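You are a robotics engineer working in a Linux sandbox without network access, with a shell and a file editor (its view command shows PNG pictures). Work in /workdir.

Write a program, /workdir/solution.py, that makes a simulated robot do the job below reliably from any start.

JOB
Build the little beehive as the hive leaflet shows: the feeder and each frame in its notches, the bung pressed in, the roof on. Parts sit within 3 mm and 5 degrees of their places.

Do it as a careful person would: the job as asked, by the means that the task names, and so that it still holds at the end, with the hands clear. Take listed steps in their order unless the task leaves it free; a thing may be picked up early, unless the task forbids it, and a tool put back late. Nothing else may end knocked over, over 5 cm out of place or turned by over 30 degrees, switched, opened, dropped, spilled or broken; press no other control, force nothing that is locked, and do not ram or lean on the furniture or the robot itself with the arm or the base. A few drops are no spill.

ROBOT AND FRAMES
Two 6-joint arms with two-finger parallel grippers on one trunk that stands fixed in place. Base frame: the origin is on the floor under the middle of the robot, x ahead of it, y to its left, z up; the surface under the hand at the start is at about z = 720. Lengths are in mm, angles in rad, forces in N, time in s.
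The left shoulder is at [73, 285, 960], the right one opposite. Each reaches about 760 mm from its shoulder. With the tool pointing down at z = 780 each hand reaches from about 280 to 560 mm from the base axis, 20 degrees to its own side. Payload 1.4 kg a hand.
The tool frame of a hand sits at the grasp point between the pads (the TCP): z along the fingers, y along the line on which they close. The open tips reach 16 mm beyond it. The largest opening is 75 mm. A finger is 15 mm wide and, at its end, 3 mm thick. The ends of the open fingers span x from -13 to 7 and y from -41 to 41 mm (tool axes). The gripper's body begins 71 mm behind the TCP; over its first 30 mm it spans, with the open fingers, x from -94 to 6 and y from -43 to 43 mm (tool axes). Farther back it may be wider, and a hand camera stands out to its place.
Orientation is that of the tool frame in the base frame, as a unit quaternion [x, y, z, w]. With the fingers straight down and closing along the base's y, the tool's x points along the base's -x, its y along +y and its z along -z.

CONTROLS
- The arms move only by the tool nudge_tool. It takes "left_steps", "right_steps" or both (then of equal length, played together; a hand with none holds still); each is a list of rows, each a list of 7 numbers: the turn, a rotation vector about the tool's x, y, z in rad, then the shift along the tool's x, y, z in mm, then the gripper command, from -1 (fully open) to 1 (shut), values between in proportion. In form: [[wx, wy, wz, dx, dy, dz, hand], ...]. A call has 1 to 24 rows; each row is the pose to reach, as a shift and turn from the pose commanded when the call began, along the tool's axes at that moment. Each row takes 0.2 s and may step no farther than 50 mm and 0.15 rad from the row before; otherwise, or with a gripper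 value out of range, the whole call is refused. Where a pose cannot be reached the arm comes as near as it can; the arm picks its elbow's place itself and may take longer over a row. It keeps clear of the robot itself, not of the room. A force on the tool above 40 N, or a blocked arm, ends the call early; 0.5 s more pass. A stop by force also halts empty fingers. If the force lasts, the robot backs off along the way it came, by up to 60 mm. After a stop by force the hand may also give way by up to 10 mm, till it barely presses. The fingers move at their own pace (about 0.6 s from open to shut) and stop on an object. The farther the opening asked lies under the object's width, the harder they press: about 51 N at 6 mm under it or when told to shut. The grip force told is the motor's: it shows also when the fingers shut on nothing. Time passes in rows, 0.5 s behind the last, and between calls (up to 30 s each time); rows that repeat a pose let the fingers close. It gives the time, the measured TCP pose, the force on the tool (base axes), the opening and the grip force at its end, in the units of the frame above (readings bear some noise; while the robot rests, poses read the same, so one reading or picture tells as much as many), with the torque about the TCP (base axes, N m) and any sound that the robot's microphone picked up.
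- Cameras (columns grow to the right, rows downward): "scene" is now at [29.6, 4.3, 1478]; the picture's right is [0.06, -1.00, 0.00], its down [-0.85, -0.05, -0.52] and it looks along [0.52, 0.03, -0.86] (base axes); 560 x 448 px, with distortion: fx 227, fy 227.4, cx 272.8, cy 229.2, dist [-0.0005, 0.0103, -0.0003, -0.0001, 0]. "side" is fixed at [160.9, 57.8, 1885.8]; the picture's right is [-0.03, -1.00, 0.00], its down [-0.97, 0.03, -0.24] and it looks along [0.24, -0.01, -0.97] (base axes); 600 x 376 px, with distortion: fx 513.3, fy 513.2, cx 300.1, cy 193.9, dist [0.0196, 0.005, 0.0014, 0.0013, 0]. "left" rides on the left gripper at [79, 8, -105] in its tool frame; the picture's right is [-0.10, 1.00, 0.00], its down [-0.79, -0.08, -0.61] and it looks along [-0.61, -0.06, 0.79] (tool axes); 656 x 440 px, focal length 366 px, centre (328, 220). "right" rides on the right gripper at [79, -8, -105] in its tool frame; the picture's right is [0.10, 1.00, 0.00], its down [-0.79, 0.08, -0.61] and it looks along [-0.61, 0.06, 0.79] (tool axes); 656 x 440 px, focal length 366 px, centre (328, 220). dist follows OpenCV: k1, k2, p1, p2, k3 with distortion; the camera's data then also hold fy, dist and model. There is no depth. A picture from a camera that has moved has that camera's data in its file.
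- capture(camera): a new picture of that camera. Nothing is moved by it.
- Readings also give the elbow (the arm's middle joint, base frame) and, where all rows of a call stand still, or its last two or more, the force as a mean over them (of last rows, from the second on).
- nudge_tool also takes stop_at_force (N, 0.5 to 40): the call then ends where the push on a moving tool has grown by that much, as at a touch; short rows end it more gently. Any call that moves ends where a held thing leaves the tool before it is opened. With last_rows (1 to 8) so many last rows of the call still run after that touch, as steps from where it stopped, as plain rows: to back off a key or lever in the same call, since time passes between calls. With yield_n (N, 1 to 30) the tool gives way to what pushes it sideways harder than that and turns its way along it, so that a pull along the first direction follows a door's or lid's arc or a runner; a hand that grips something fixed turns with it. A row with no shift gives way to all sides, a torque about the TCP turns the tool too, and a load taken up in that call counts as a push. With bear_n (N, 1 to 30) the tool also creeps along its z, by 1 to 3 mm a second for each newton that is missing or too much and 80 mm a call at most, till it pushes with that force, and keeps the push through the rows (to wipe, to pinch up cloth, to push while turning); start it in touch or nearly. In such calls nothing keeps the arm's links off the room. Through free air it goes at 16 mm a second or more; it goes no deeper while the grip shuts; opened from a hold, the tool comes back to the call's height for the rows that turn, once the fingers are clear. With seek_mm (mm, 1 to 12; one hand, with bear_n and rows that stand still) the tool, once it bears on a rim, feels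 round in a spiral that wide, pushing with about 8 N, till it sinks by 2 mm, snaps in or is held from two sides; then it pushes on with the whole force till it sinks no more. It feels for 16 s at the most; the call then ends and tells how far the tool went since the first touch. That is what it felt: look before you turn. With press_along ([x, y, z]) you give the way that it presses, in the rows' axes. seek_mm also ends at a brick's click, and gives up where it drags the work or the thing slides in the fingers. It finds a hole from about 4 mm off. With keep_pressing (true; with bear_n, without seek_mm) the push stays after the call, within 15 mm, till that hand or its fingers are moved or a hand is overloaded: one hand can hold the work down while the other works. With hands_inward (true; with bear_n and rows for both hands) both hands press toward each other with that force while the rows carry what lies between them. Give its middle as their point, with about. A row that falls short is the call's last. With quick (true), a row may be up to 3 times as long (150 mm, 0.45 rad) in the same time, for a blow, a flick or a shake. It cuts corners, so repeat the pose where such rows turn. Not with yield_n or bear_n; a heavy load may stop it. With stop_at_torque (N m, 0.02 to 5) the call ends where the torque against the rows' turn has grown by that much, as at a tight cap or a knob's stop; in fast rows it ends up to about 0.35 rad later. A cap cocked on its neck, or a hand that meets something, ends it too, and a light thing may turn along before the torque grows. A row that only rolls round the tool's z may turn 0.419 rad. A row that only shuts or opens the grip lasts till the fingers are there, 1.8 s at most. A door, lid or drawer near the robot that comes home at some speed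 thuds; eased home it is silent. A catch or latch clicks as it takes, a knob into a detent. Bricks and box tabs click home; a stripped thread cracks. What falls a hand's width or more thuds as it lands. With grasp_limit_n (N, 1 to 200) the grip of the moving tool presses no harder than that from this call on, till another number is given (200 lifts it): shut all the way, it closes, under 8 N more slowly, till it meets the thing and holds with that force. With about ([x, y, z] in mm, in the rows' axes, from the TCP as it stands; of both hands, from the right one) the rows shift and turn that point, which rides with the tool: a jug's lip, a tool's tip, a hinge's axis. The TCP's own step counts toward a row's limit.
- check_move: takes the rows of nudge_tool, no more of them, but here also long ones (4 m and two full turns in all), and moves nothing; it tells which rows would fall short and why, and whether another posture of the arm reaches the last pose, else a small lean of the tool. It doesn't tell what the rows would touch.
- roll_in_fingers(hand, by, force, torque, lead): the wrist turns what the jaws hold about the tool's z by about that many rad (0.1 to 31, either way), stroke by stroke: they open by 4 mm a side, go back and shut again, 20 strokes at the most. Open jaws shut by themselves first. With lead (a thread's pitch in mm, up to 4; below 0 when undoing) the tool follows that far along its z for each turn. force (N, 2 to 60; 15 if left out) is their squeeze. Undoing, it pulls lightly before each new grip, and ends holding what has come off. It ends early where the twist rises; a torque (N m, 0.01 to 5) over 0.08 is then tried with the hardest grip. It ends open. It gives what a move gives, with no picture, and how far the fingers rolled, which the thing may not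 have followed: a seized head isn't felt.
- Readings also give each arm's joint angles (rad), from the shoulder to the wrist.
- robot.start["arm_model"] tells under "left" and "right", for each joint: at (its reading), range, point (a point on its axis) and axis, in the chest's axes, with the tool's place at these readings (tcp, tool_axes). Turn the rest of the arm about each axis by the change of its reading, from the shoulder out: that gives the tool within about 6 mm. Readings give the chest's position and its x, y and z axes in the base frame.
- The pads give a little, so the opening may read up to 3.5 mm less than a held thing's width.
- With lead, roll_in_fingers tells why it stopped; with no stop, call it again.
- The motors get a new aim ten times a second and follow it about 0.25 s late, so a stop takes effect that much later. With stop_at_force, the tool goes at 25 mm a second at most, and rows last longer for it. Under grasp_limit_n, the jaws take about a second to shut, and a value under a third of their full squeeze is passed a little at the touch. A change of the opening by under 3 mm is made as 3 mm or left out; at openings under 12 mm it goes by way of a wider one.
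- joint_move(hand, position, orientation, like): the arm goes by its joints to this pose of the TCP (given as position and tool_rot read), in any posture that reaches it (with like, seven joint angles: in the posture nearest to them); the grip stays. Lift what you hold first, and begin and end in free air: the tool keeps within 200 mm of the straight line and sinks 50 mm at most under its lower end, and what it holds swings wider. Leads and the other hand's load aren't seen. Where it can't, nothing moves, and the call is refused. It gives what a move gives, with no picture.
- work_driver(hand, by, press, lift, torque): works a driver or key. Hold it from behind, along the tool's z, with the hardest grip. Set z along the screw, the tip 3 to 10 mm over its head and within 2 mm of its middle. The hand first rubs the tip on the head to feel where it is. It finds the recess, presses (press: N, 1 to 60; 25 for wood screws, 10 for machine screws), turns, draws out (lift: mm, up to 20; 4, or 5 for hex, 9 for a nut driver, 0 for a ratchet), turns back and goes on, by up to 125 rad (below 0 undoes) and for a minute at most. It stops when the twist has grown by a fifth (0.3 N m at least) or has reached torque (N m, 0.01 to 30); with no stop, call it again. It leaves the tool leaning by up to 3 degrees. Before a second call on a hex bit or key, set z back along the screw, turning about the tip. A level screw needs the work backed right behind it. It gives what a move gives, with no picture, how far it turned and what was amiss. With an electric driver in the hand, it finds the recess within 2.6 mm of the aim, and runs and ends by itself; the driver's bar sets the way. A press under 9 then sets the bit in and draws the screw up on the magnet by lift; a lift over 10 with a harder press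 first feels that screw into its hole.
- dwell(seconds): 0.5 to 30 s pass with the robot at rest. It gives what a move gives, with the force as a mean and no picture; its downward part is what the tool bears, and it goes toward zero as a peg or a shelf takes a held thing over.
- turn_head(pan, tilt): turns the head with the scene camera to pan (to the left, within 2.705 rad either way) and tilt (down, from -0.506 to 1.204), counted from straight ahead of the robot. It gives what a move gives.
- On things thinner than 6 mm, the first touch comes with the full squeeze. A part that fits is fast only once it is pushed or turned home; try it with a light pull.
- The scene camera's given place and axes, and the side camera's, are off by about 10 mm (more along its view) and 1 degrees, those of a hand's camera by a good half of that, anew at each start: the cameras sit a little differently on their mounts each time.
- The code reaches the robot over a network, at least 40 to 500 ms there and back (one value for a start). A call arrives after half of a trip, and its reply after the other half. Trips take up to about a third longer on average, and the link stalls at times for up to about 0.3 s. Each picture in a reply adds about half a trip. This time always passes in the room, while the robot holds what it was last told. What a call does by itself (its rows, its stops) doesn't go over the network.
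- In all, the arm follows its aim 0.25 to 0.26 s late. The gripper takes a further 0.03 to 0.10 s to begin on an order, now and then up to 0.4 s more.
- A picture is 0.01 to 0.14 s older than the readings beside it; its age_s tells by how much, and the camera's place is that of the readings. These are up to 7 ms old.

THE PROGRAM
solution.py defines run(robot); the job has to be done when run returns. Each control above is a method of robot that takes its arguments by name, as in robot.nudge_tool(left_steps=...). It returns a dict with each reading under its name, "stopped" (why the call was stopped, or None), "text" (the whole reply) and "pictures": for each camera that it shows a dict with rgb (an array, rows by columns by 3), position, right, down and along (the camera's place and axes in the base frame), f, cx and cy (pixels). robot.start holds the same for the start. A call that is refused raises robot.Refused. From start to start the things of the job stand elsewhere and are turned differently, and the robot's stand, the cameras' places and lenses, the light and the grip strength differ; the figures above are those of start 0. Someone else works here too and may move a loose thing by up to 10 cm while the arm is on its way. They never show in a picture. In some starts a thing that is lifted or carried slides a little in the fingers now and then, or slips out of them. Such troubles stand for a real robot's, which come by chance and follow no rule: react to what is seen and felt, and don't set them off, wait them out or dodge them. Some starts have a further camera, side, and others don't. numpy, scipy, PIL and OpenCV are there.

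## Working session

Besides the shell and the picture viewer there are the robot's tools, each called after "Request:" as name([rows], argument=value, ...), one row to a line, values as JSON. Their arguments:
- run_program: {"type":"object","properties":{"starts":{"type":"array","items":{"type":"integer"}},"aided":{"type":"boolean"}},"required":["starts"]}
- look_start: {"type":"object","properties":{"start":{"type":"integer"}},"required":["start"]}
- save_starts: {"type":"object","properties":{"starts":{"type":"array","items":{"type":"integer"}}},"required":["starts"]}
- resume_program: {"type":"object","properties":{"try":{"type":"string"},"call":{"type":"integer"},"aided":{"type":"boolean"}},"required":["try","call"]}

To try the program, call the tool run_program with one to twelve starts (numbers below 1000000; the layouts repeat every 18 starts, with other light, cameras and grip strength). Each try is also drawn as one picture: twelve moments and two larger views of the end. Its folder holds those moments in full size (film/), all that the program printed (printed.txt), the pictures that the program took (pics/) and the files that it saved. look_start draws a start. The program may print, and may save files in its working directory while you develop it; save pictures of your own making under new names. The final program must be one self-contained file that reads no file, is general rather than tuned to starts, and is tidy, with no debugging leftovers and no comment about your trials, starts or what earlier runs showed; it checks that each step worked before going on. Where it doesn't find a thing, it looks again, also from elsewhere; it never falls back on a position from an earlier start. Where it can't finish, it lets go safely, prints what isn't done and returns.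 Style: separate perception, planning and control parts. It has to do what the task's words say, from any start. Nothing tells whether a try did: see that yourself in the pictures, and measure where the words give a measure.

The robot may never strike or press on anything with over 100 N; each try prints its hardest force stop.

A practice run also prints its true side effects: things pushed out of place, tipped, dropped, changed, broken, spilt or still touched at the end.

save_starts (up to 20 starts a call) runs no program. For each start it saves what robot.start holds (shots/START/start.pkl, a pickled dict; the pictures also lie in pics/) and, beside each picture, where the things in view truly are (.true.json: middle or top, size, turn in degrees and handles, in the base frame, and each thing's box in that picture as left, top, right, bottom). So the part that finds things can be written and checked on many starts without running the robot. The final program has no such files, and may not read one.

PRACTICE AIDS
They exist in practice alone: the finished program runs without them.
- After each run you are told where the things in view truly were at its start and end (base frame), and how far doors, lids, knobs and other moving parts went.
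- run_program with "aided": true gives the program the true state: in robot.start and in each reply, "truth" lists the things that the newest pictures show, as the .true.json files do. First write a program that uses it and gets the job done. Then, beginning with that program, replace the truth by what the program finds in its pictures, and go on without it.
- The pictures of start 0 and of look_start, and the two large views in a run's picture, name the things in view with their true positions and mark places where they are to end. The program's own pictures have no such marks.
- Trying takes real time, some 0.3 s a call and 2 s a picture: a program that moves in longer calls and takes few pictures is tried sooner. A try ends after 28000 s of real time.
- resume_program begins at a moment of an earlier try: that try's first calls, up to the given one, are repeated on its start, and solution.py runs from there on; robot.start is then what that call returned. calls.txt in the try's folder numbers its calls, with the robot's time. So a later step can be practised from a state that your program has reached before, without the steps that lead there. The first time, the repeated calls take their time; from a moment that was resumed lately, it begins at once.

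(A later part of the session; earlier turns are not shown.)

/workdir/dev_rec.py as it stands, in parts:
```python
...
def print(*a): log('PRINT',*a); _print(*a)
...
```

```bash
cd /workdir && python - <<'E'
from PIL import Image
a=Image.open('runs/035_start128/film/08_796s.png');print(a.size)
w,h=a.size
a.crop((int(w*.3),int(h*.25),int(w*.7),int(h*.6))).resize((1100,int(1100*.35*h/(.4*w))),Image.LANCZOS).save('v/out.png')
E
awk '/^PLAN crown/{f=1} f' runs/035_start128/log.txt | grep -v "^shot" | cut -c1-170 | head -230
```

```text
(640, 400)
PLAN crown ['r~ w13 t41 a0 @[15.  0. 20.]', 'l w13 t69 a0 @[-30.   0.  18.]']
  go right [ 589.4 -313.7  805.3] call 326
   see rack False 0.57 n102 [ 0.8 -0.1  0.   0.1 -0.2  0.1]
   see crown True 0.77/0.76 n339 [-0.6  1.1 -0.8 -0.6  0.1  0.3]
  line_up [0.5 1.5] call 328
  line_up [1.3 0.6] call 330
  fingers right 0 13.7 54.3 [-2.1, -0.6, 0.7]
   see crown True 0.73/0.74/0.74 n197 [ 0.9  0.4  0.7  0.6 -0.7  0.2]
PLAN crown ['r~ w13 t41 a0 @[14. -0. 20.]', 'l w13 t69 a0 @[-30.   0.  18.]']
  go right [ 401.6  -18.7 1041. ] call 335
   see crown True 0.72/0.72/0.69 n314 [-0.4 -0.1  0.2 -0.3  0.3  0. ]
  go left [ 340.8   72.5 1049.2] call 338
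   see rack True 0.79 n174 [-0.   0.6 -0.7  0.1  0.   0.1]
   see crown True 0.73/0.73/0.73/0.74 n348 [ 0.1 -1.   0.6  0.1 -0.3  0.1]
  line_up [ 1.7 -0.2] call 340
  line_up [ 1.7 -0.3] call 343
  fingers left 0 13.7 53.7 [-0.6, 1.8, 0.6]
  bear 0.0 [ 398.6  -17.1 1040.4] [6.3, 1.6, 3.7] call 345
  bear 0.15 [ 374.5   32.  1034.9] [2.2, 1.1, -0.4] call 346
  fingers right 34 33.6 0.0 [0.0, -0.9, 0.2]
   see crown True 0.76/0.82/0.81 n275 [  7.    0.2  12.2  -0.1 -10.4  -0.5]
PLAN crown ['l w13 t70 a0 @[-30.   0.  18.]']
  go right [ 272.6 -415.5 1236. ] call 350
  go left [532.1  51.4 896.7] call 351
  go right [ 438.4 -147.4  920.4] call 352
   see box True 0.80 n292 [-0.9  1.5 -0.5  0.1  0.2  0.1]
   see crown True 0.85 n233 [ 0.9  0.2  0.3 -0.  -0.2  0.2]
   see box True 0.80 n344 [-2.3  2.5 -0.5  0.   0.2  0. ]
   see crown True 0.80 n328 [-1.3  0.4 -0.2  0.2 -0.4 -0.2]
  line_up [2.8 0.2] call 354
   see box True 0.71/0.92 n57 [ 1.8  0.8  1.2  0.  -0.1  0.1]
   see crown True 0.75/0.82/0.87 n142 [ 5.9  1.6  1.3 -0.4 -0.   1.3]
   see box True 0.83 n231 [-0.   0.2 -0.1 -0.   0.1 -0.1]
   see crown True 0.78 n338 [-1.8  4.9 -1.9  0.4  0.3 -0.3]
  line_up [ 3.8 -1.3] call 361
  feel True [2.3 4.6] [0.1, -1.3, 0.2] call 362
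  bear -0.15 [528.6  53.8 874.1] [2.1, -2.2, 1.4] call 363
   see box True 0.91 n67 [ 0.1  4.4 -1.6  0.1  0.1  0.6]
   see crown True 0.87 n129 [-0.4 -0.  -1.3  0.   0.7 -0.2]
   see box True 0.81 n127 [ 0.  -0.2 -0.1  0.   0.  -0. ]
   see crown True 0.78/0.79/0.79/0.79 n343 [-1.  -0.3  0.5  0.2 -0.8  0.2]
  misfit crown [2.9 1.2 0.4] sd [0.5 0.5 0.3 0.1 0.2 0.2] [ -1.7  -2.3 105.7]
   see box True 0.72/0.78 n177 [-3.4  5.2 -2.2 -0.   0.9  1.5]
   see crown True 0.85 n129 [-0.3 -0.2  0.  -0.2  0.2  0. ]
   see box True 0.86 n221 [-0.   0.1  0.4  0.   0.  -0. ]
   see crown True 0.75/0.75/0.75/0.75 n344 [ 0.9  0.4 -0.3  0.2 -0.1 -0.1]
  line_up [0.6 1. ] call 370
  feel True [0.4 3.2] [-0.5, -0.8, 0.3] call 371
  bear -0.15 [528.4  52.8 876.1] [0.5, -2.0, 1.4] call 372
   see box True 0.93 n68 [ 0.6  3.1 -0.1  0.  -0.1  0.6]
   see crown True 0.87 n129 [-0.   0.1  0.2 -0.1  0.2 -0. ]
   see box True 0.85 n104 [ 0.1 -0.2  0.4  0.   0.  -0. ]
   see crown True 0.79 n341 [-0.5 -0.   0.1  0.2 -0.3  0.2]
  misfit crown [3.2 1.1 0.6] sd [0.4 0.5 0.3 0.1 0.2 0.2] [ -1.8  -2.6 105.8]
   see box True 0.77/0.87 n103 [-0.5  5.5 -0.1  0.1  0.1  0.6]
   see crown True 0.87 n129 [ 0.   0.   0.1 -0.1  0.1 -0.1]
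   see box True 0.89 n186 [-0.  -0.1  0.2  0.   0.  -0. ]
   see crown True 0.75/0.74/0.75/0.74 n343 [ 0.7  0.4 -0.5  0.1 -0.1  0.1]
  line_up [ 0.8 -1.1] call 378
  feel True [2.8 5.5] [0.3, -0.8, 0.5] call 379
  bear -0.15 [529.1  52.6 876. ] [1.0, -1.1, 0.9] call 380
   see box True 0.93 n66 [ 0.7  1.9  0.2  0.  -0.1  0.4]
   see crown True 0.79 n129 [-0.7  0.   0.5 -0.  -0.2 -0. ]
   see box True 0.79 n125 [-0.  -0.3 -0.1 -0.   0.  -0. ]
   see crown True 0.78 n343 [-0.1 -0.3  0.   0.1 -0.1  0. ]
  misfit crown [1.7 1.1 0.4] sd [0.5 0.5 0.3 0.1 0.2 0.2] [ -1.   -1.3 105.5]
   see box True 0.71/0.85 n165 [-4.  -3.  -0.8  0.   0.4  0.5]
   see crown True 0.82 n129 [-0.6 -0.1  0.  -0.1  0.1 -0. ]
   see box True 0.81 n224 [ 0.6  0.9  0.1 -0.   0.  -0.8]
   see crown True 0.76/0.76/0.76/0.77 n340 [-0.4  0.7 -1.7  0.2  0.4  0.7]
  line_up [ 0.6 -0.6] call 387
  feel True [0.9 4.6] [-0.5, 1.5, -0.3] call 388
  bear -0.15 [528.7  51.4 876.9] [-1.2, 1.7, 0.4] call 389
   see box True 0.95 n66 [ 2.5  5.7  0.8  0.  -0.4  1.2]
   see crown True 0.86 n129 [ 0.4 -0.2  1.6 -0.1 -0.4 -0.1]
   see box True 0.84 n94 [ 0.  -0.2  0.3  0.  -0.  -0. ]
   see crown True 0.76/0.77/0.77/0.77 n342 [-0.5 -0.   0.   0.  -0.3  0.6]
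  misfit crown [6.9 1.  0.9] sd [0.5 0.6 0.3 0.1 0.2 0.2] [ -3.6  -5.9 105.8]
   see box True 0.77/0.83 n185 [-2.1  1.2 -0.5  0.1  0.1  0.4]
   see crown True 0.82 n132 [ 0.3 -0.1  0.5 -0.  -0.1 -0.2]
   see box True 0.79 n226 [ 0.  -0.1 -0.1 -0.   0.  -0. ]
   see crown True 0.75/0.75/0.78/0.77 n344 [-0.1  0.2 -1.6  0.2  0.5 -0. ]
  line_up [0.6 0.4] call 395
  feel True [1.3 3.1] [-1.2, -0.1, 0.6] call 396
  bear -0.15 [529.6  51.4 877.1] [-0.2, 0.5, 0.1] call 397
   see box True 0.94 n62 [ 2.7  6.2  0.7 -0.  -0.4  1.4]
   see crown True 0.86 n129 [ 0.5 -0.   1.6 -0.1 -0.5 -0. ]
   see box True 0.84 n104 [ 0.1 -0.3  0.1  0.   0.  -0. ]
   see crown True 0.75/0.74/0.79/0.76 n344 [-2.7 -4.1  0.   0.2  0.2 -0. ]
  misfit crown [2.9 0.6 0.3] sd [0.6 0.9 0.3 0.1 0.2 0.2] [ -1.3  -2.6 105. ]
   see box True 0.59/0.94 n67 [ 2.8  6.8  0.7  0.1 -0.1  0.7]
   see crown True 0.83 n129 [-0.  -0.2  0.9 -0.2 -0.5 -0.1]
   see box True 0.88 n187 [-0.4 -0.9  0.1  0.   0.  -0.1]
   see crown True 0.75/0.75/0.75/0.75 n345 [-0.3 -1.2 -0.4  0.1  0.3 -0.1]
  line_up [ 0.6 -1.8] call 403
  feel True [2.7 5.1] [-0.1, 0.0, -0.2] call 404
  bear -0.15 [529.4  49.9 876.2] [0.2, -0.2, 0.6] call 405
   see box True 0.95 n65 [-0.  -1.6 -0.3 -0.  -0.  -0.3]
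   see crown True 0.84 n129 [ 0.   0.   0.5 -0.1 -0.3 -0. ]
   see box True 0.86 n155 [-0.1 -0.1  0.2  0.  -0.  -0. ]
   see crown True 0.80 n345 [-0.3 -0.4 -0.5  0.1  0.2 -0.2]
  misfit crown [1.2 1.5 0.1] sd [0.4 0.5 0.2 0.1 0.2 0.2] [ -0.6  -1.  105.8]
  bear 0.0 [529.7  50.9 876.2] [-1.6, 0.2, 0.9] call 408
  fingers left 37 37.7 0.1 [-0.1, 0.5, -0.9]
  misfit crown [0.9 1.2 0.1] sd [1.3 1.3 1.2 1.  1.  1. ] [ -0.7  -0.5 105.5]
   see box True 0.80 n198 [-2.3 -1.1 -1.7 -0.1  1.2 -0.4]
   see crown True 0.79 n235 [-1.8 -0.8  0.3 -0.1 -1.2  0. ]
  misfit crown [3.2 2.6 0.1] sd [0.6 0.5 0.3 0.1 0.2 0.3] [ -2.3  -1.7 105.8]
   see box True 0.81 n98 [-0.  -0.1  0.1  0.   0.   0. ]
   see crown True 0.76/0.76 n389 [ 1.  -0.5  0.5  0.  -0.1 -0.1]
  misfit crown [2.7 0.5 0.2] sd [0.3 0.3 0.2 0.1 0.1 0.2] [ -1.7  -2.  105.1]
  misfit crown [2.7 0.3 0.2] sd [0.3 0.3 0.1 0.1 0.1 0.2] [ -1.7  -2.  105.1]
  go left [414.5  93.4 958.3] call 413
   see box True 0.84 n86 [ 6.9  1.5  0.5  0.3 -0.3  0.1]
   see crown True 0.66/0.69 n430 [-1.1  0.1  1.2 -0.3 -0.9  0. ]
  misfit crown [2.8 0.4 0.2] sd [0.3 0.3 0.1 0.  0.1 0.2] [ -1.8  -2.1 105.1]
  misfit crown [2.8 0.3 0.2] sd [0.3 0.3 0.1 0.  0.1 0.2] [ -1.8  -2.1 105.1]
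  go left [432.5  15.6 983.3] call 415
   see box None 0.60 n16 [ 0.3  1.3 -0.   0.1 -0.   0. ]
   see crown True 0.67/0.71 n486 [-2.9 -1.3 -1.6  0.2 -0.4  0.5]
  misfit crown [2.9 0.3 0.2] sd [0.3 0.3 0.1 0.  0.1 0.2] [ -1.9  -2.1 105.1]
  misfit crown [2.9 0.2 0.2] sd [0.3 0.3 0.1 0.  0.  0.2] [ -1.9  -2.1 105.1]
PLAN crown ['l w13 t39 a0 @[ 0.  0. 20.]']
  go left [527.9  49.  924.9] call 417
   see crown False 0.69/0.70 n432 [ 0.2  1.9 -1.2  0.  -1.   0.3]
  search crown 0.71:119(569,50,866|0/0) 0.69:110(569,51,866|-179/1) 0.30:-4(646,-68,742|0/0)
   see crown True 0.69 n432 [ 0.2  1.9 -1.2  0.  -1.   0.3]
  line_up [0.6 0.1] call 419
  line_up [0.4 0.4] call 421
  fingers left 0 13.7 54.2 [-2.1, 1.3, 0.5]
   see crown True 0.60/0.62/0.64 n325 [-0.1  0.3 -0.2 -0.2 -0.2 -0.4]
PLAN crown ['l w13 t39 a0 @[-0. -0. 20.]']
  go left [567.6  49.2 912. ] call 425
  go right [ 392.  -107.3  920. ] call 426
   see box None 0.00 n0 [0. 0. 0. 0. 0. 0.]
   see crown True 0.59/0.58/0.59 n324 [ 0.   0.3  0.  -0.   0.  -0.1]
   see box True 0.79 n381 [-2.   2.  -0.2  0.1  0.1  0. ]
   see crown True 0.81 n288 [ 0.4 -2.4  1.2  0.1  1.1  0.1]
  line_up [ 3.1 -0.4] call 431
   see box True 0.65/0.83 n66 [ 0.  -0.3  2.5 -0.  -1.4  0.3]
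   see crown True 0.59/0.66/0.66 n324 [-0.8  0.2 -0.2  0.  -1.  -0.2]
   see box True 0.77/0.79 n245 [ 2.3 -1.2  0.1 -0.   0.  -0.1]
   see crown True 0.79 n379 [-0.2 -0.7  0.7  0.2  0.1  0.5]
  line_up [0.8 0.8] call 435
  feel True [2.7 0.6] [-9.2, 5.1, -2.6] call 436
  bear -0.15 [566.1  53.3 879.9] [-2.0, 0.8, 0.2] call 437
   see box True 0.98 n32 [ 1.3 -0.3  0.8 -0.1 -0.2  0.1]
   see crown True 0.69/0.69/0.69 n324 [-0.3  0.1 -0.5  0.1 -0.1 -0.2]
   see box True 0.81 n172 [ 0.2 -0.1  0.2 -0.   0.  -0.1]
   see crown True 0.79 n370 [ 0.4 -0.5  1.3 -0.1  0.1  0.4]
  misfit crown [1.3 0.3 0.5] sd [0.7 0.7 0.3 0.1 0.2 0.2] [  0.5   1.2 105.1]
   see box True 0.99 n29 [ 0.  0.  0.  0.  0. -0.]
   see crown True 0.57/0.63/0.63 n318 [-1.2 -0.1 -0.6  0.1 -0.3  0. ]
   see box True 0.83 n174 [-0.1 -0.2  0.2 -0.  -0.  -0. ]
   see crown True 0.80 n381 [-0.4  0.6  0.2  0.   0.5  0.3]
  line_up [ 0.8 -0.6] call 443
  feel True [1.1 1.4] [1.3, -0.5, -1.4] call 444
  bear -0.15 [564.7  52.  879.9] [-4.2, 2.5, -0.1] call 445
   see box True 0.90 n32 [-0.7 -0.1 -0.4 -0.   0.1 -0. ]
   see crown True 0.61/0.64/0.62 n323 [-0.1 -0.1 -0.1  0.1 -0.2 -0.1]
   see box True 0.85 n173 [ 0.1 -0.3  0.1  0.  -0.  -0. ]
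   see crown True 0.79 n362 [-0.  -0.3 -0.1 -0.   0.4  0.2]
  misfit crown [0.7 0.3 0.2] sd [0.7 0.6 0.3 0.1 0.2 0.2] [ -0.2   0.7 105.1]
  bear 0.0 [564.6  50.9 880.7] [0.6, -0.7, 0.3] call 448
  fingers left 37 37.7 0.0 [2.2, -1.4, 0.0]
  misfit crown [0.6 0.1 0.1] sd [1.4 1.4 1.2 1.  1.  1. ] [ -0.6  -0.2 105. ]
   see box True 0.97 n22 [-1.2  0.1 -0.9  0.1  0.2 -0.1]
   see crown True 0.70/0.70 n428 [ 0.2 -0.6  0.1  0.2 -0.3  0.1]
  misfit crown [0.7 0.8 0.3] sd [0.7 0.8 0.6 0.2 0.3 0.2] [ -0.3  -0.6 105. ]
   see box True 0.84 n173 [ 0.1 -0.2  0.2  0.  -0.  -0. ]
   see crown True 0.74/0.74 n392 [ 0.1  1.2  0.1  0.  -0.1 -0. ]
  misfit crown [0.8 0.2 0.2] sd [0.4 0.5 0.2 0.1 0.1 0.2] [ -0.8   0.2 105.1]
  go left [460.9 132.2 989.3] call 453
   see box True 0.79 n113 [ 0.1 -1.2 -1.5  0.1 -0.2  0.2]
   see crown True 0.71/0.72 n568 [-0.3  0.8 -0.2 -0.1  0.2 -0.1]
  misfit crown [0.9 0.1 0.1] sd [0.3 0.3 0.2 0.1 0.1 0.1] [ -0.7   0.6 105. ]
  misfit crown [0.9 0.1 0.1] sd [0.3 0.3 0.1 0.  0.1 0.1] [ -0.7   0.6 105. ]
  misfit crown [0.9 0.1 0.1] sd [0.3 0.3 0.1 0.  0.1 0.1] [ -0.7   0.6 105. ]
  misfit bung [ 250.7 -134.8    7. ] sd [3.  2.9 3.1 1.3 1.3 2.3] [-201.7 -230.4 -134.5]
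PLAN bung ['l w31 t44 a0 @[ 0.  0. 20.]']
  go right [ 273.4 -415.3 1234.1] call 455
  go left [ 329.7 -151.2  783.9] call 457
   see rack True 0.62/0.63 n665 [ 2.1  5.3 -5.6  0.8 -0.2  0.4]
   see bung False 0.65/0.62 n121 [ 1.2 -2.2 -0.7 -0.6 -0.4 -0.4]
  search bung 0.60:21(368,-181,731|6/3) 0.48:5(445,-81,742|15/1) 0.47:3(450,-117,733|15/3)
   see bung True 0.65 n121 [ 1.2 -2.2 -0.7 -0.6 -0.4 -0.4]
  line_up [ 0.9 -0.3] call 461
  line_up [1.9 0.4] call 463
  fingers left 0 30.0 53.5 [-0.1, 0.7, 0.4]
   see bung True 0.60/0.64/0.66 n106 [-4.3  3.1 -0.6  2.1  4.2 -1.1]
PLAN bung ['l w31 t45 a0 @[-0.  0. 18.]']
  go left [566.  -25.6 915.2] call 470
  go right [486.9 -88.6 900.7] call 472
   see crown True 0.61/0.69 n214 [-1.9 -0.8 -1.1 -0.2  0.4 -0.6]
   see bung True 0.76/0.76/0.76 n101 [ 0.8 -1.  -2.9  1.9  2.8  0.1]
   see crown True 0.76/0.85 n322 [-5.5 -0.4  1.   0.4  0.1  1. ]
   see bung True 0.69/0.69/0.68/0.66 n77 [3.1 3.7 0.4 0.4 0.4 0.3]
  line_up [ 2.  -2.2] call 475
   see crown True 0.72/0.72 n222 [ 2.4  2.6 -0.7 -0.2  0.   0. ]
   see bung True 0.72/0.72/0.73 n102 [ 0.5 -1.1 -0.2  0.1  0.  -0.1]
   see crown True 0.86 n311 [-0.8 -0.6  0.5  0.1  0.   0.2]
   see bung None 0.61 n19 [-0.1  0.5  0.7 -0.1 -0.1 -0. ]
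  line_up [1.  0.9] call 480
  feel True [1.4 0.5] [-1.9, 1.3, -0.4] call 481
  bear -0.15 [565.2 -27.6 882.6] [-1.8, 0.9, 1.6] call 482
   see crown True 0.66/0.69 n238 [ 1.3 -2.1  0.  -0.1 -0.2  0.1]
   see bung True 0.79 n71 [-0.7  0.1 -0.1 -0.   0.4 -0. ]
   see crown True 0.83 n304 [ 0.5 -1.  -0.   0.  -0.   0. ]
   see bung None 0.00 n0 [0. 0. 0. 0. 0. 0.]
  misfit bung [1.1 0.9 0. ] sd [1.4 1.5 1.1 1.1 1.1 1.2] [ -0.6 -81.1   1.9]
  bear 0.0 [564.6 -26.6 883.1] [-1.1, 1.6, -0.5] call 485
  fingers left 44 43.7 0.0 [-1.3, 0.8, -0.3]
  misfit bung [1.  1.4 0.1] sd [1.9 2.  1.6 1.5 1.5 1.5] [ -0.7 -81.3   2.3]
   see crown True 0.67/0.68 n281 [ 1.4  0.9  0.7 -0.1 -0.3  0. ]
   see bung True 0.88 n72 [ 2.9 -2.3 -1.1  0.1 -0.7  0.2]
   see crown True 0.81 n326 [-0.1 -0.4  0.   0.  -0.  -0. ]
   see bung True 0.82 n32 [ 0.9 -0.9 -0.7  0.2  0.1 -0. ]
  misfit bung [1.1 0.6 0. ] sd [0.6 0.6 0.3 0.3 0.3 1.5] [  1.1 -82.5   1.5]
  misfit bung [1.1 0.6 0. ] sd [0.6 0.6 0.3 0.3 0.3 1.5] [  1.1 -82.5   1.5]
  misfit bung [1.1 0.6 0. ] sd [0.6 0.6 0.3 0.3 0.3 1.5] [  1.1 -82.5   1.5]
  fingers right 0 0.0 41.6 [0.4, -0.9, 0.4]
  go left [ 302.8  300.8 1241.2] call 491
  go right [567.9 -37.  930.2] call 493
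   see crown True 0.75/0.76 n311 [ 3.8 -0.2 -2.4 -0.6 -0.3 -0.4]
   see bung True 0.88 n100 [-0.3  1.4 -0.  -0.1  0.1  0.3]
  line_up [ 1.  -1.5] call 498
  bear -0.3 [570.4 -34.5 897.2] [-2.3, -0.1, 2.6] call 500
  push right 2.2 False [570.4 -33.8 897.4] call 501
  bear 0.0 [570.7 -33.7 897.6] [-2.3, -1.7, -0.4] call 502
   see crown True 0.78/0.76 n309 [-1.4  2.3  0.8  0.  -0.1  0.2]
```

View /workdir/v/out.png

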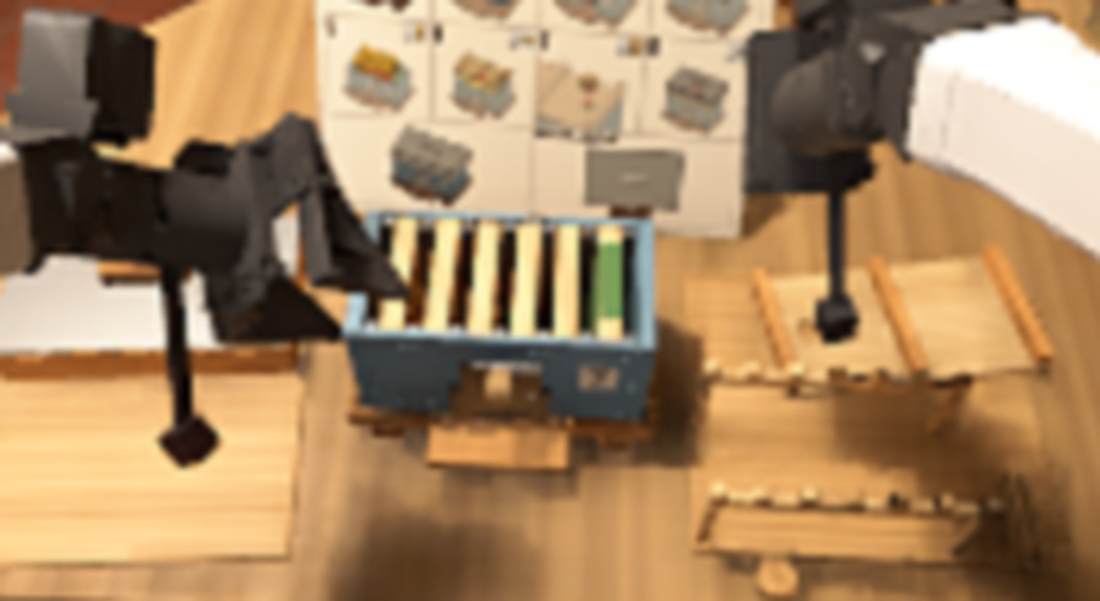

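```bash
cd /workdir && cat src/c_parts.py
```

```text
# ======================================================================================
# The parts: shapes, ways to grip them, ways they can lie. Axes: x away from the robot,
# y along the hive to the left, z up, as the part sits in the finished hive.
# ======================================================================================

TABLE, BOARD = 720.0, 730.0
NOTCHES = 85.0 - 34 * np.arange(6)
DECK, LEDGE, BOX_HEIGHT, RACK_LEDGE = 30.0, 92.0, 105.0, 76.0
CROWN_THICKNESS, CROWN_HEIGHT, HOLE = 8.0, 26.0, (0.0, -82.0)
PLUG_LENGTH, ROOF_DEPTH = 7.0, 36.0
X, Y = np.array([1.0, 0.0, 0.0]), np.array([0.0, 1.0, 0.0])
BOTH = (1, -1)
HALF_TURN = (pose(), turn("z", 180))


class Grasp:
    """A tool pose in the part's axes, with the part's width there, the opening to come with, and how far
    before it the fingers may first meet the part. Fingers that come askew turn the part as they shut.
    Canted fingers bear on its edges only, which serves to set it down elsewhere but not to fit it."""

    def __init__(self, T, width, opening, cost, depth=20.0, askew=0, cant=0):
        self.T, self.width, self.opening, self.cost, self.depth, self.cant = T, width, opening, cost, depth, cant
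        self.askew, self.coming = askew, turn("z", askew) @ T

    def turned(self, degrees):
        return Grasp(self.T, self.width, OPEN_WIDTH, self.cost, self.depth + 10, degrees) if degrees else self


def pinches(tip, across, down, width, pitches, shifts=(0,), room=8.0, cost=0.0, shift_cost=0.02, depth=20.0):
    """Grasps that close along `across`, with the fingertips as far `down` as the point `tip`."""
    grasps = []
    for sign, pitch, offset in itertools.product(BOTH, pitches, shifts):
        upright = pose(tip, np.c_[np.cross(sign * across, down), sign * across, down])
        s, c = np.sin(np.radians(pitch)), np.cos(np.radians(pitch))
        lowest = max(z * c + x * s for z, back, front, _ in FINGER[:2] for x in (back, front))
        T = upright @ shift(offset + 8 * s, 0, -lowest) @ turn("y", -pitch)
        grasps.append(Grasp(T, width, min(OPEN_WIDTH, width + 2 * room),
                            cost + (pitch / 60) ** 2 + shift_cost * abs(offset), min(depth / c, 45.0)))
    return grasps


class Part:
    """A part's shape and what can be done with it. In the `alike` poses it is the same, in the `lookalikes` it only
    seems so. It may lie askew by `wobble` degrees. The `hooks` are spots on either side of its handle."""

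    def __init__(self, solids, mass=0.0, grasps=(), rests=(pose(),), alike=(pose(),), spacing=4.0, lines=(),
                 wobble=3.0, lookalikes=(), hooks=()):
        self.body = Body(solids, spacing, lines)
        self.mass, self.grasps, self.alike, self.wobble = mass, list(grasps), alike, wobble
        self.lookalikes, self.hooks = lookalikes, np.array(hooks)
        self.rests = [shift(z=-apply(T, self.body.corners)[:, 2].min()) @ T for T in rests]
        skin, self.patches = [], []
        for solid, middle, half in zip(solids, self.body.box_middles, self.body.box_halves):
            grid = np.array(list(itertools.product(*[np.linspace(-1, 1, 2 + int(h / 10)) for h in half])))
            skin.append(middle + half * grid[np.abs(grid).max(1) == 1])
            for axis, side, a, b in itertools.product(range(3), BOTH, (-0.6, 0, 0.6), (-0.5, 0.5)):
                if solid.material in COLOURS and np.prod(half) / half[axis] > 100:
                    point = middle + half * np.roll([side, a, b], axis) + 0.2 * side * np.eye(3)[axis]
                    self.patches.append((point, solid.material))
        skin = np.vstack(skin)
        self.skin = skin[np.unique((skin / 7).round(), axis=0, return_index=True)[1]]


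COLOURS = ("paint", "metal", "comb")


def tooth(x, y, z, material):
    """One of the bevelled teeth between two notches."""
    return loft((x, (y - 7.25, y + 7.25), z), (x, (y - 7.25, y + 7.25), z + 4.8), (x, (y - 4.4, y + 4.4), z + 9.1),
                material=material)


def make_floor():
    def rim(x, y, top_x, top_y):
        return loft((x, y, DECK), (x, y, 33.6), (top_x, top_y, 38))

    long = (-123.1, 123.1)
    solids = [block((-77.6, 77.6), (-130.5, 130.5), (20.5, DECK)), rim((67.5, 77.5), long, (70.2, 77.5), long),
              block((-115.7, -77.7), (-59.6, 59.6), (18.8, 28.5), "landing")]
    for s in BOTH:
        solids += [rim((-77.5, 77.5), span(123.1, 133, s), (-77.5, 77.5), span(125.8, 133, s)),
                   rim((-77.5, -67.5), span(49.9, 123.1, s), (-77.5, -70.2), span(49.9, 123.1, s)),
                   block((-76.9, 76.9), span(83.6, 113.5, s), (0, 20.5))]
    return Part(solids, wobble=0.1, lookalikes=HALF_TURN[1:])


def make_box():
    inner, top = (-108.3, 108.3), BOX_HEIGHT
    solids = [block((52.6, 66.5), inner, (0, LEDGE), "paint"), block((-66.5, -52.6), inner, (12, LEDGE), "paint"),
              block((-66.8, -66.5), (-96, -66), (46.5, 76.5), "paper")]
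    grasps = []
    for s in BOTH:
        post, plate = span(34.2, 43.2, s), span(27.2, 43.2, s)
        solids += [block((-66.5, 66.5), span(108.3, 122, s), (0, top), "paint"),
                   block(span(60.6, 66.5, s), inner, (LEDGE, top), "paint"),
                   block((-66.5, -52.6), span(25, 108.3, s), (0, 12), "paint"),
                   loft(((-72, -66.5), post, 0), ((-72, -66.5), post, 40), ((-72, -66.5), span(35.7, 41.7, s), 44.6),
                        material="tin"),
                   loft(((-74.5, -72), plate, 0), ((-74.5, -72), plate, 39), ((-74.5, -73.5), plate, 44.7),
                        material="tin")]
        solids += [tooth(span(52.6, 60.6, s), 34 * k, LEDGE, "tin") for k in range(-3, 4)]
        grasps += pinches((59.55 * s, 0, 60), X, -UP, 13.9, range(-24, 49, 12), (0, -15, 15), room=14,
                          shift_cost=0.04, depth=45)
        grasps += pinches((0, 115.15 * s, 60), Y, -UP, 13.7, range(0, 49, 12), room=14, cost=2.0, depth=45)
    return Part(solids, 0.35, grasps, lookalikes=HALF_TURN[1:])


def top_bar_grasps(body_width):
    """The grasps that frames and feeder share: by the bar, by the body, and by the ends of the bar."""
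    grasps = pinches((0, 0, -9), Y, -UP, 18, range(-10, 71, 10), (0, 20, -20, 34, -34), room=4.5)
    grasps += pinches((0, 0, -48), Y, UP, body_width, (0, 30), cost=0.5)
    for s in BOTH:
        grasps += pinches((26 * s, 0, -42), Y, -s * X, body_width, (-30, 0, 30), cost=0.5)
    return grasps


def frame_solids():
    return [block((-59.3, 59.3), (-9, 9), (0, 10.3), "bar"), block((-41.4, 41.4), (-7.9, 7.9), (-70.3, -63.2)),
            block((-41.4, 41.4), (-6, 6), (-63.2, 0), "comb"),
            *[block(span(41.4, 47.4, s), (-7.9, 7.9), (-70.3, 0)) for s in BOTH]]


def make_frame():
    grasps = top_bar_grasps(15.8)
    for s, end in itertools.product(BOTH, BOTH):
        grasps += pinches((56.5 * end, -5 * s, 5.15), UP, -s * Y, 10.3, (0,), room=6, cost=1.5)
    return Part(frame_solids(), 0.04, grasps, (pose(), turn("x", 90)), HALF_TURN, 3.0)


def make_feeder():
    solids = [block((-59.3, 59.3), (-9.1, 9.1), (0, 10.3)),
              block((-46.6, 46.6), (-11.6, 11.6), (-70.3, -15.5), "paint"),
              *[block(span(42, 45, s), (-7.7, 7.7), (-15.5, 0), "paint") for s in BOTH]]
    grasps = top_bar_grasps(23.2)
    for s in BOTH:
        grasps += pinches((0, -7 * s, 5.15), UP, -s * Y, 10.3, (-15, 0, 15, 30), (0, 15, -15), room=5, cost=0.7)
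    for cant in (-22, -12, 12, 22):
        for upright in pinches((0, 0, -12.5), Y, -UP, 18, (-10, 10, 30, 50), (0, 30, -30)):
            T = shift(z=5.15) @ turn("x", cant) @ upright.T
            grasps.append(Grasp(T, 19.5, 31, 2 + upright.cost + abs(cant) / 20, cant=abs(cant)))
    label = [((40 * s, -9.1, 10.3), (40 * s, 9.1, 10.3), UP, UP) for s in BOTH]
    part = Part(solids, 0.05, grasps, (pose(), turn("x", 90)), HALF_TURN, 3.0, label)
    part.patches += [(np.array([x, 0, 10.5]), "paint") for x in np.linspace(-32, 32, 8)]
    return part


def rack_solids():
    solids = [block((-68, 227), (-197.5, 106.5), (-10, 0), "board"), block((-66, 9), (-156.7, -150.9), (0, 21)),
              block((-66, 9), (-167.9, -162.1), (0, 21))]
    for s in BOTH:
        x = span(52.2, 62.5, s)
        solids += [block(x, (-106.5, 106.5), (65.7, RACK_LEDGE), "rail")]
        solids += [tooth(x, y, RACK_LEDGE, "wood") for y in (-101.5, -68, -34, 0, 34, 68, 101.5)]
        solids += [block(span(53.4, 62, s), span(98.6, 107, t), (0, 65.7)) for t in BOTH]
    return solids


def make_full_rack():
    solids = rack_solids()[1:]
    for y in NOTCHES[:5]:
        solids += moved(frame_solids(), shift(0, y, RACK_LEDGE))
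    return Part(solids, wobble=0.2, lookalikes=[shift(0, 34) @ turn("z", 180)])


def make_slide():
    plate = (0, 4.1)
    solids = [loft((plate, (-30.8, 30.8), 0), (plate, (-33, 33), 2.2), (plate, (-33, 33), 75.7), material="metal"),
              block((-19, 0), (-8.6, 8.6), (57.3, 75.3))]
    slots = [((0, y + 2.1 * s, 5), (0, y + 2.1 * s, 12), -X, -X) for y in 7.6 * (np.arange(6) - 2.5) for s in BOTH]
    grasps = pinches((-2.5, 0, 66), Y, X, 18, range(-60, 61, 15), room=9)
    grasps += pinches((-5, 0, 67), Y, X, 18, (-65,), room=9)
    grasps += pinches((-2.5, 0, 66), UP, X, 18, (-30, 0, 30), room=9, cost=0.5)
    for z, deep, cost in ((12, 1.5, 3), (20, 4, 1), (28, 6, 0.3), (38, 6, 0), (50, 6, 0.2), (62, 6, 0.5), (70, 6, 1)):
        grasps += pinches((-deep, 0, z), Y, -X, 66, range(-45, 61, 15), cost=cost)
    rests = (turn("y", -71), turn("y", -90), turn("y", 90))
    turned = [shift(2, 0, 38) @ T @ shift(-2, 0, -38) for T in (turn("x", 180), turn("y", 180), turn("z", 180))]
    return Part(solids, 0.06, grasps, rests, spacing=2.0, lines=slots, wobble=9.0, lookalikes=turned)


def make_crown():
    t = CROWN_THICKNESS
    solids = [block((-66.2, 66.2), (-122, 122), (0, t), "ply"),
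              *[block((-65.7, 65.7), (y - 6.7, y + 6.7), (t, 25.3)) for y in (-115, 0, 115)]]
    angles = np.linspace(0, 2 * np.pi, 25)
    ring = np.c_[HOLE[0] + 13 * np.cos(angles), HOLE[1] + 13 * np.sin(angles), np.full(25, t)]
    grasps = pinches((0, 0, t + 2.5), Y, -UP, 13.4, range(-30, 71, 10), (0, 15, -15, 30, -30, 45, -45), room=12,
                     shift_cost=0.04)
    return Part(solids, 0.15, grasps, lines=[(a, b, UP, UP) for a, b in zip(ring, ring[1:])], lookalikes=HALF_TURN[1:])


def make_bung():
    solids = [lathe((16.2, PLUG_LENGTH), (16.2, 22), (14.7, 23.5)), lathe((10.3, 0), (11.8, 1.5), (11.8, PLUG_LENGTH))]
    turns = [turn("z", a) for a in range(0, 360, 15)]
    pitches = (-36, -27, -15, 0, 20, 35, 45, 55)
    grasps = [grasp for T in turns[:12] for grasp in pinches((0, 0, 10.5), T[:3, 1], -UP, 31.5, pitches, room=6)]
    return Part(solids, 0.005, grasps, alike=turns, spacing=2.0)


def make_roof():
    solids = [block((-76.7, 76.7), (-132.5, 132.5), (36.8, 46), "metal"), block((-75.2, 75.2), (-131, 131), (0, 36.8)),
              block((-7.6, 7.6), (-38.5, 38.5), (46, 66.5))]
    grasps = pinches((0, 0, 48), X, -UP, 15.6, range(-35, 86, 10), (0, 12, -12, 24, -24, 34, -34), room=12,
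                     shift_cost=0.08)
    for s in BOTH:
        grasps += pinches((-69.7 * s, 0, 23), UP, s * X, 46, range(-30, 46, 15), (0, 20, -20), cost=3.0, depth=14)
    return Part(solids, 0.3, grasps, alike=HALF_TURN, hooks=[(38.0 * s, 0, 46) for s in BOTH])


PARTS = {"floor": make_floor(), "box": make_box(), "slide": make_slide(), "feeder": make_feeder(),
         "frame": make_frame(), "crown": make_crown(), "bung": make_bung(), "roof": make_roof(),
         "rack": Part(rack_solids()), "stock": make_full_rack()}
FRAMES = [f"frame {k}" for k in range(1, 6)]


def part_of(name):
    return PARTS[name.split()[0]]


class Seat:
    """A part's place on its base, and its way there as offsets from that place: first where it waits, then where
    it is lined up to within the play, then the steps by which it feels its way in. A deep part first passes the
    lead-in. It counts as seated when it is seen within so far beside its place, no higher than SEATED and turned
    no more than given; a tight fit stands proud till it is pressed, and a loose one has nothing to guide it.
    The other hand's camera looks at the height `watched`."""

    def __init__(self, base, place, way, play, lead_in=(), watched=0.0, within=4.0, proud=0.0, turned=4.0, loose=False):
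        self.base, self.place, self.play, self.watched = base, place, play, watched
        self.proud, self.loose = proud, loose
        self.lead_in, (self.hover, self.entry, *self.steps) = lead_in, way
        self.limits = np.array([within, SEATED + proud, turned])


def heights(*values):
    return [shift(z=value) for value in values]


SEATED = 2.6
ALONG_THE_WALL = [shift(-16, 0, 60), shift(-5, 0, 52), *[shift(0.7, 0, z) @ turn("y", -1.5) for z in (50, 37)],
                  *heights(18, -2)]
# A top bar's far end is dipped into its notch and pushed against the wall; then the near end has room.
FAR_END_FIRST = [shift(x, 0, z) @ turn("y", tilt) for x, z, tilt in
                 ((0, 98, 0), (-2, 19, 2), (-2, 10.5, 2), (4.5, 10, 3.5), (4.5, 3, 1), (1, -2, 0))]

# The steps of the leaflet, in their order.
SEATS = {"box": Seat("floor", shift(z=DECK), heights(30, 13, -1), 1.3),
         "slide": Seat("box", shift(x=-71.2), ALONG_THE_WALL, 1.5, watched=50),
         **{name: Seat("box", shift(0, y, LEDGE), FAR_END_FIRST, 1.2, heights(58), within=8.0)
            for name, y in zip(["feeder", *FRAMES], np.roll(NOTCHES, 1))},
         "crown": Seat("box", shift(z=BOX_HEIGHT), heights(22, 4, -1.5), 1.0, within=2.0, loose=True),
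         "bung": Seat("crown", shift(*HOLE, CROWN_THICKNESS - PLUG_LENGTH), heights(34, 11, 0), 1.0,
                      proud=1.5, turned=360.0),
         "roof": Seat("box", shift(z=BOX_HEIGHT + CROWN_HEIGHT - ROOF_DEPTH), heights(58, 41, 28, 14, 3, -2), 1.3)}
```

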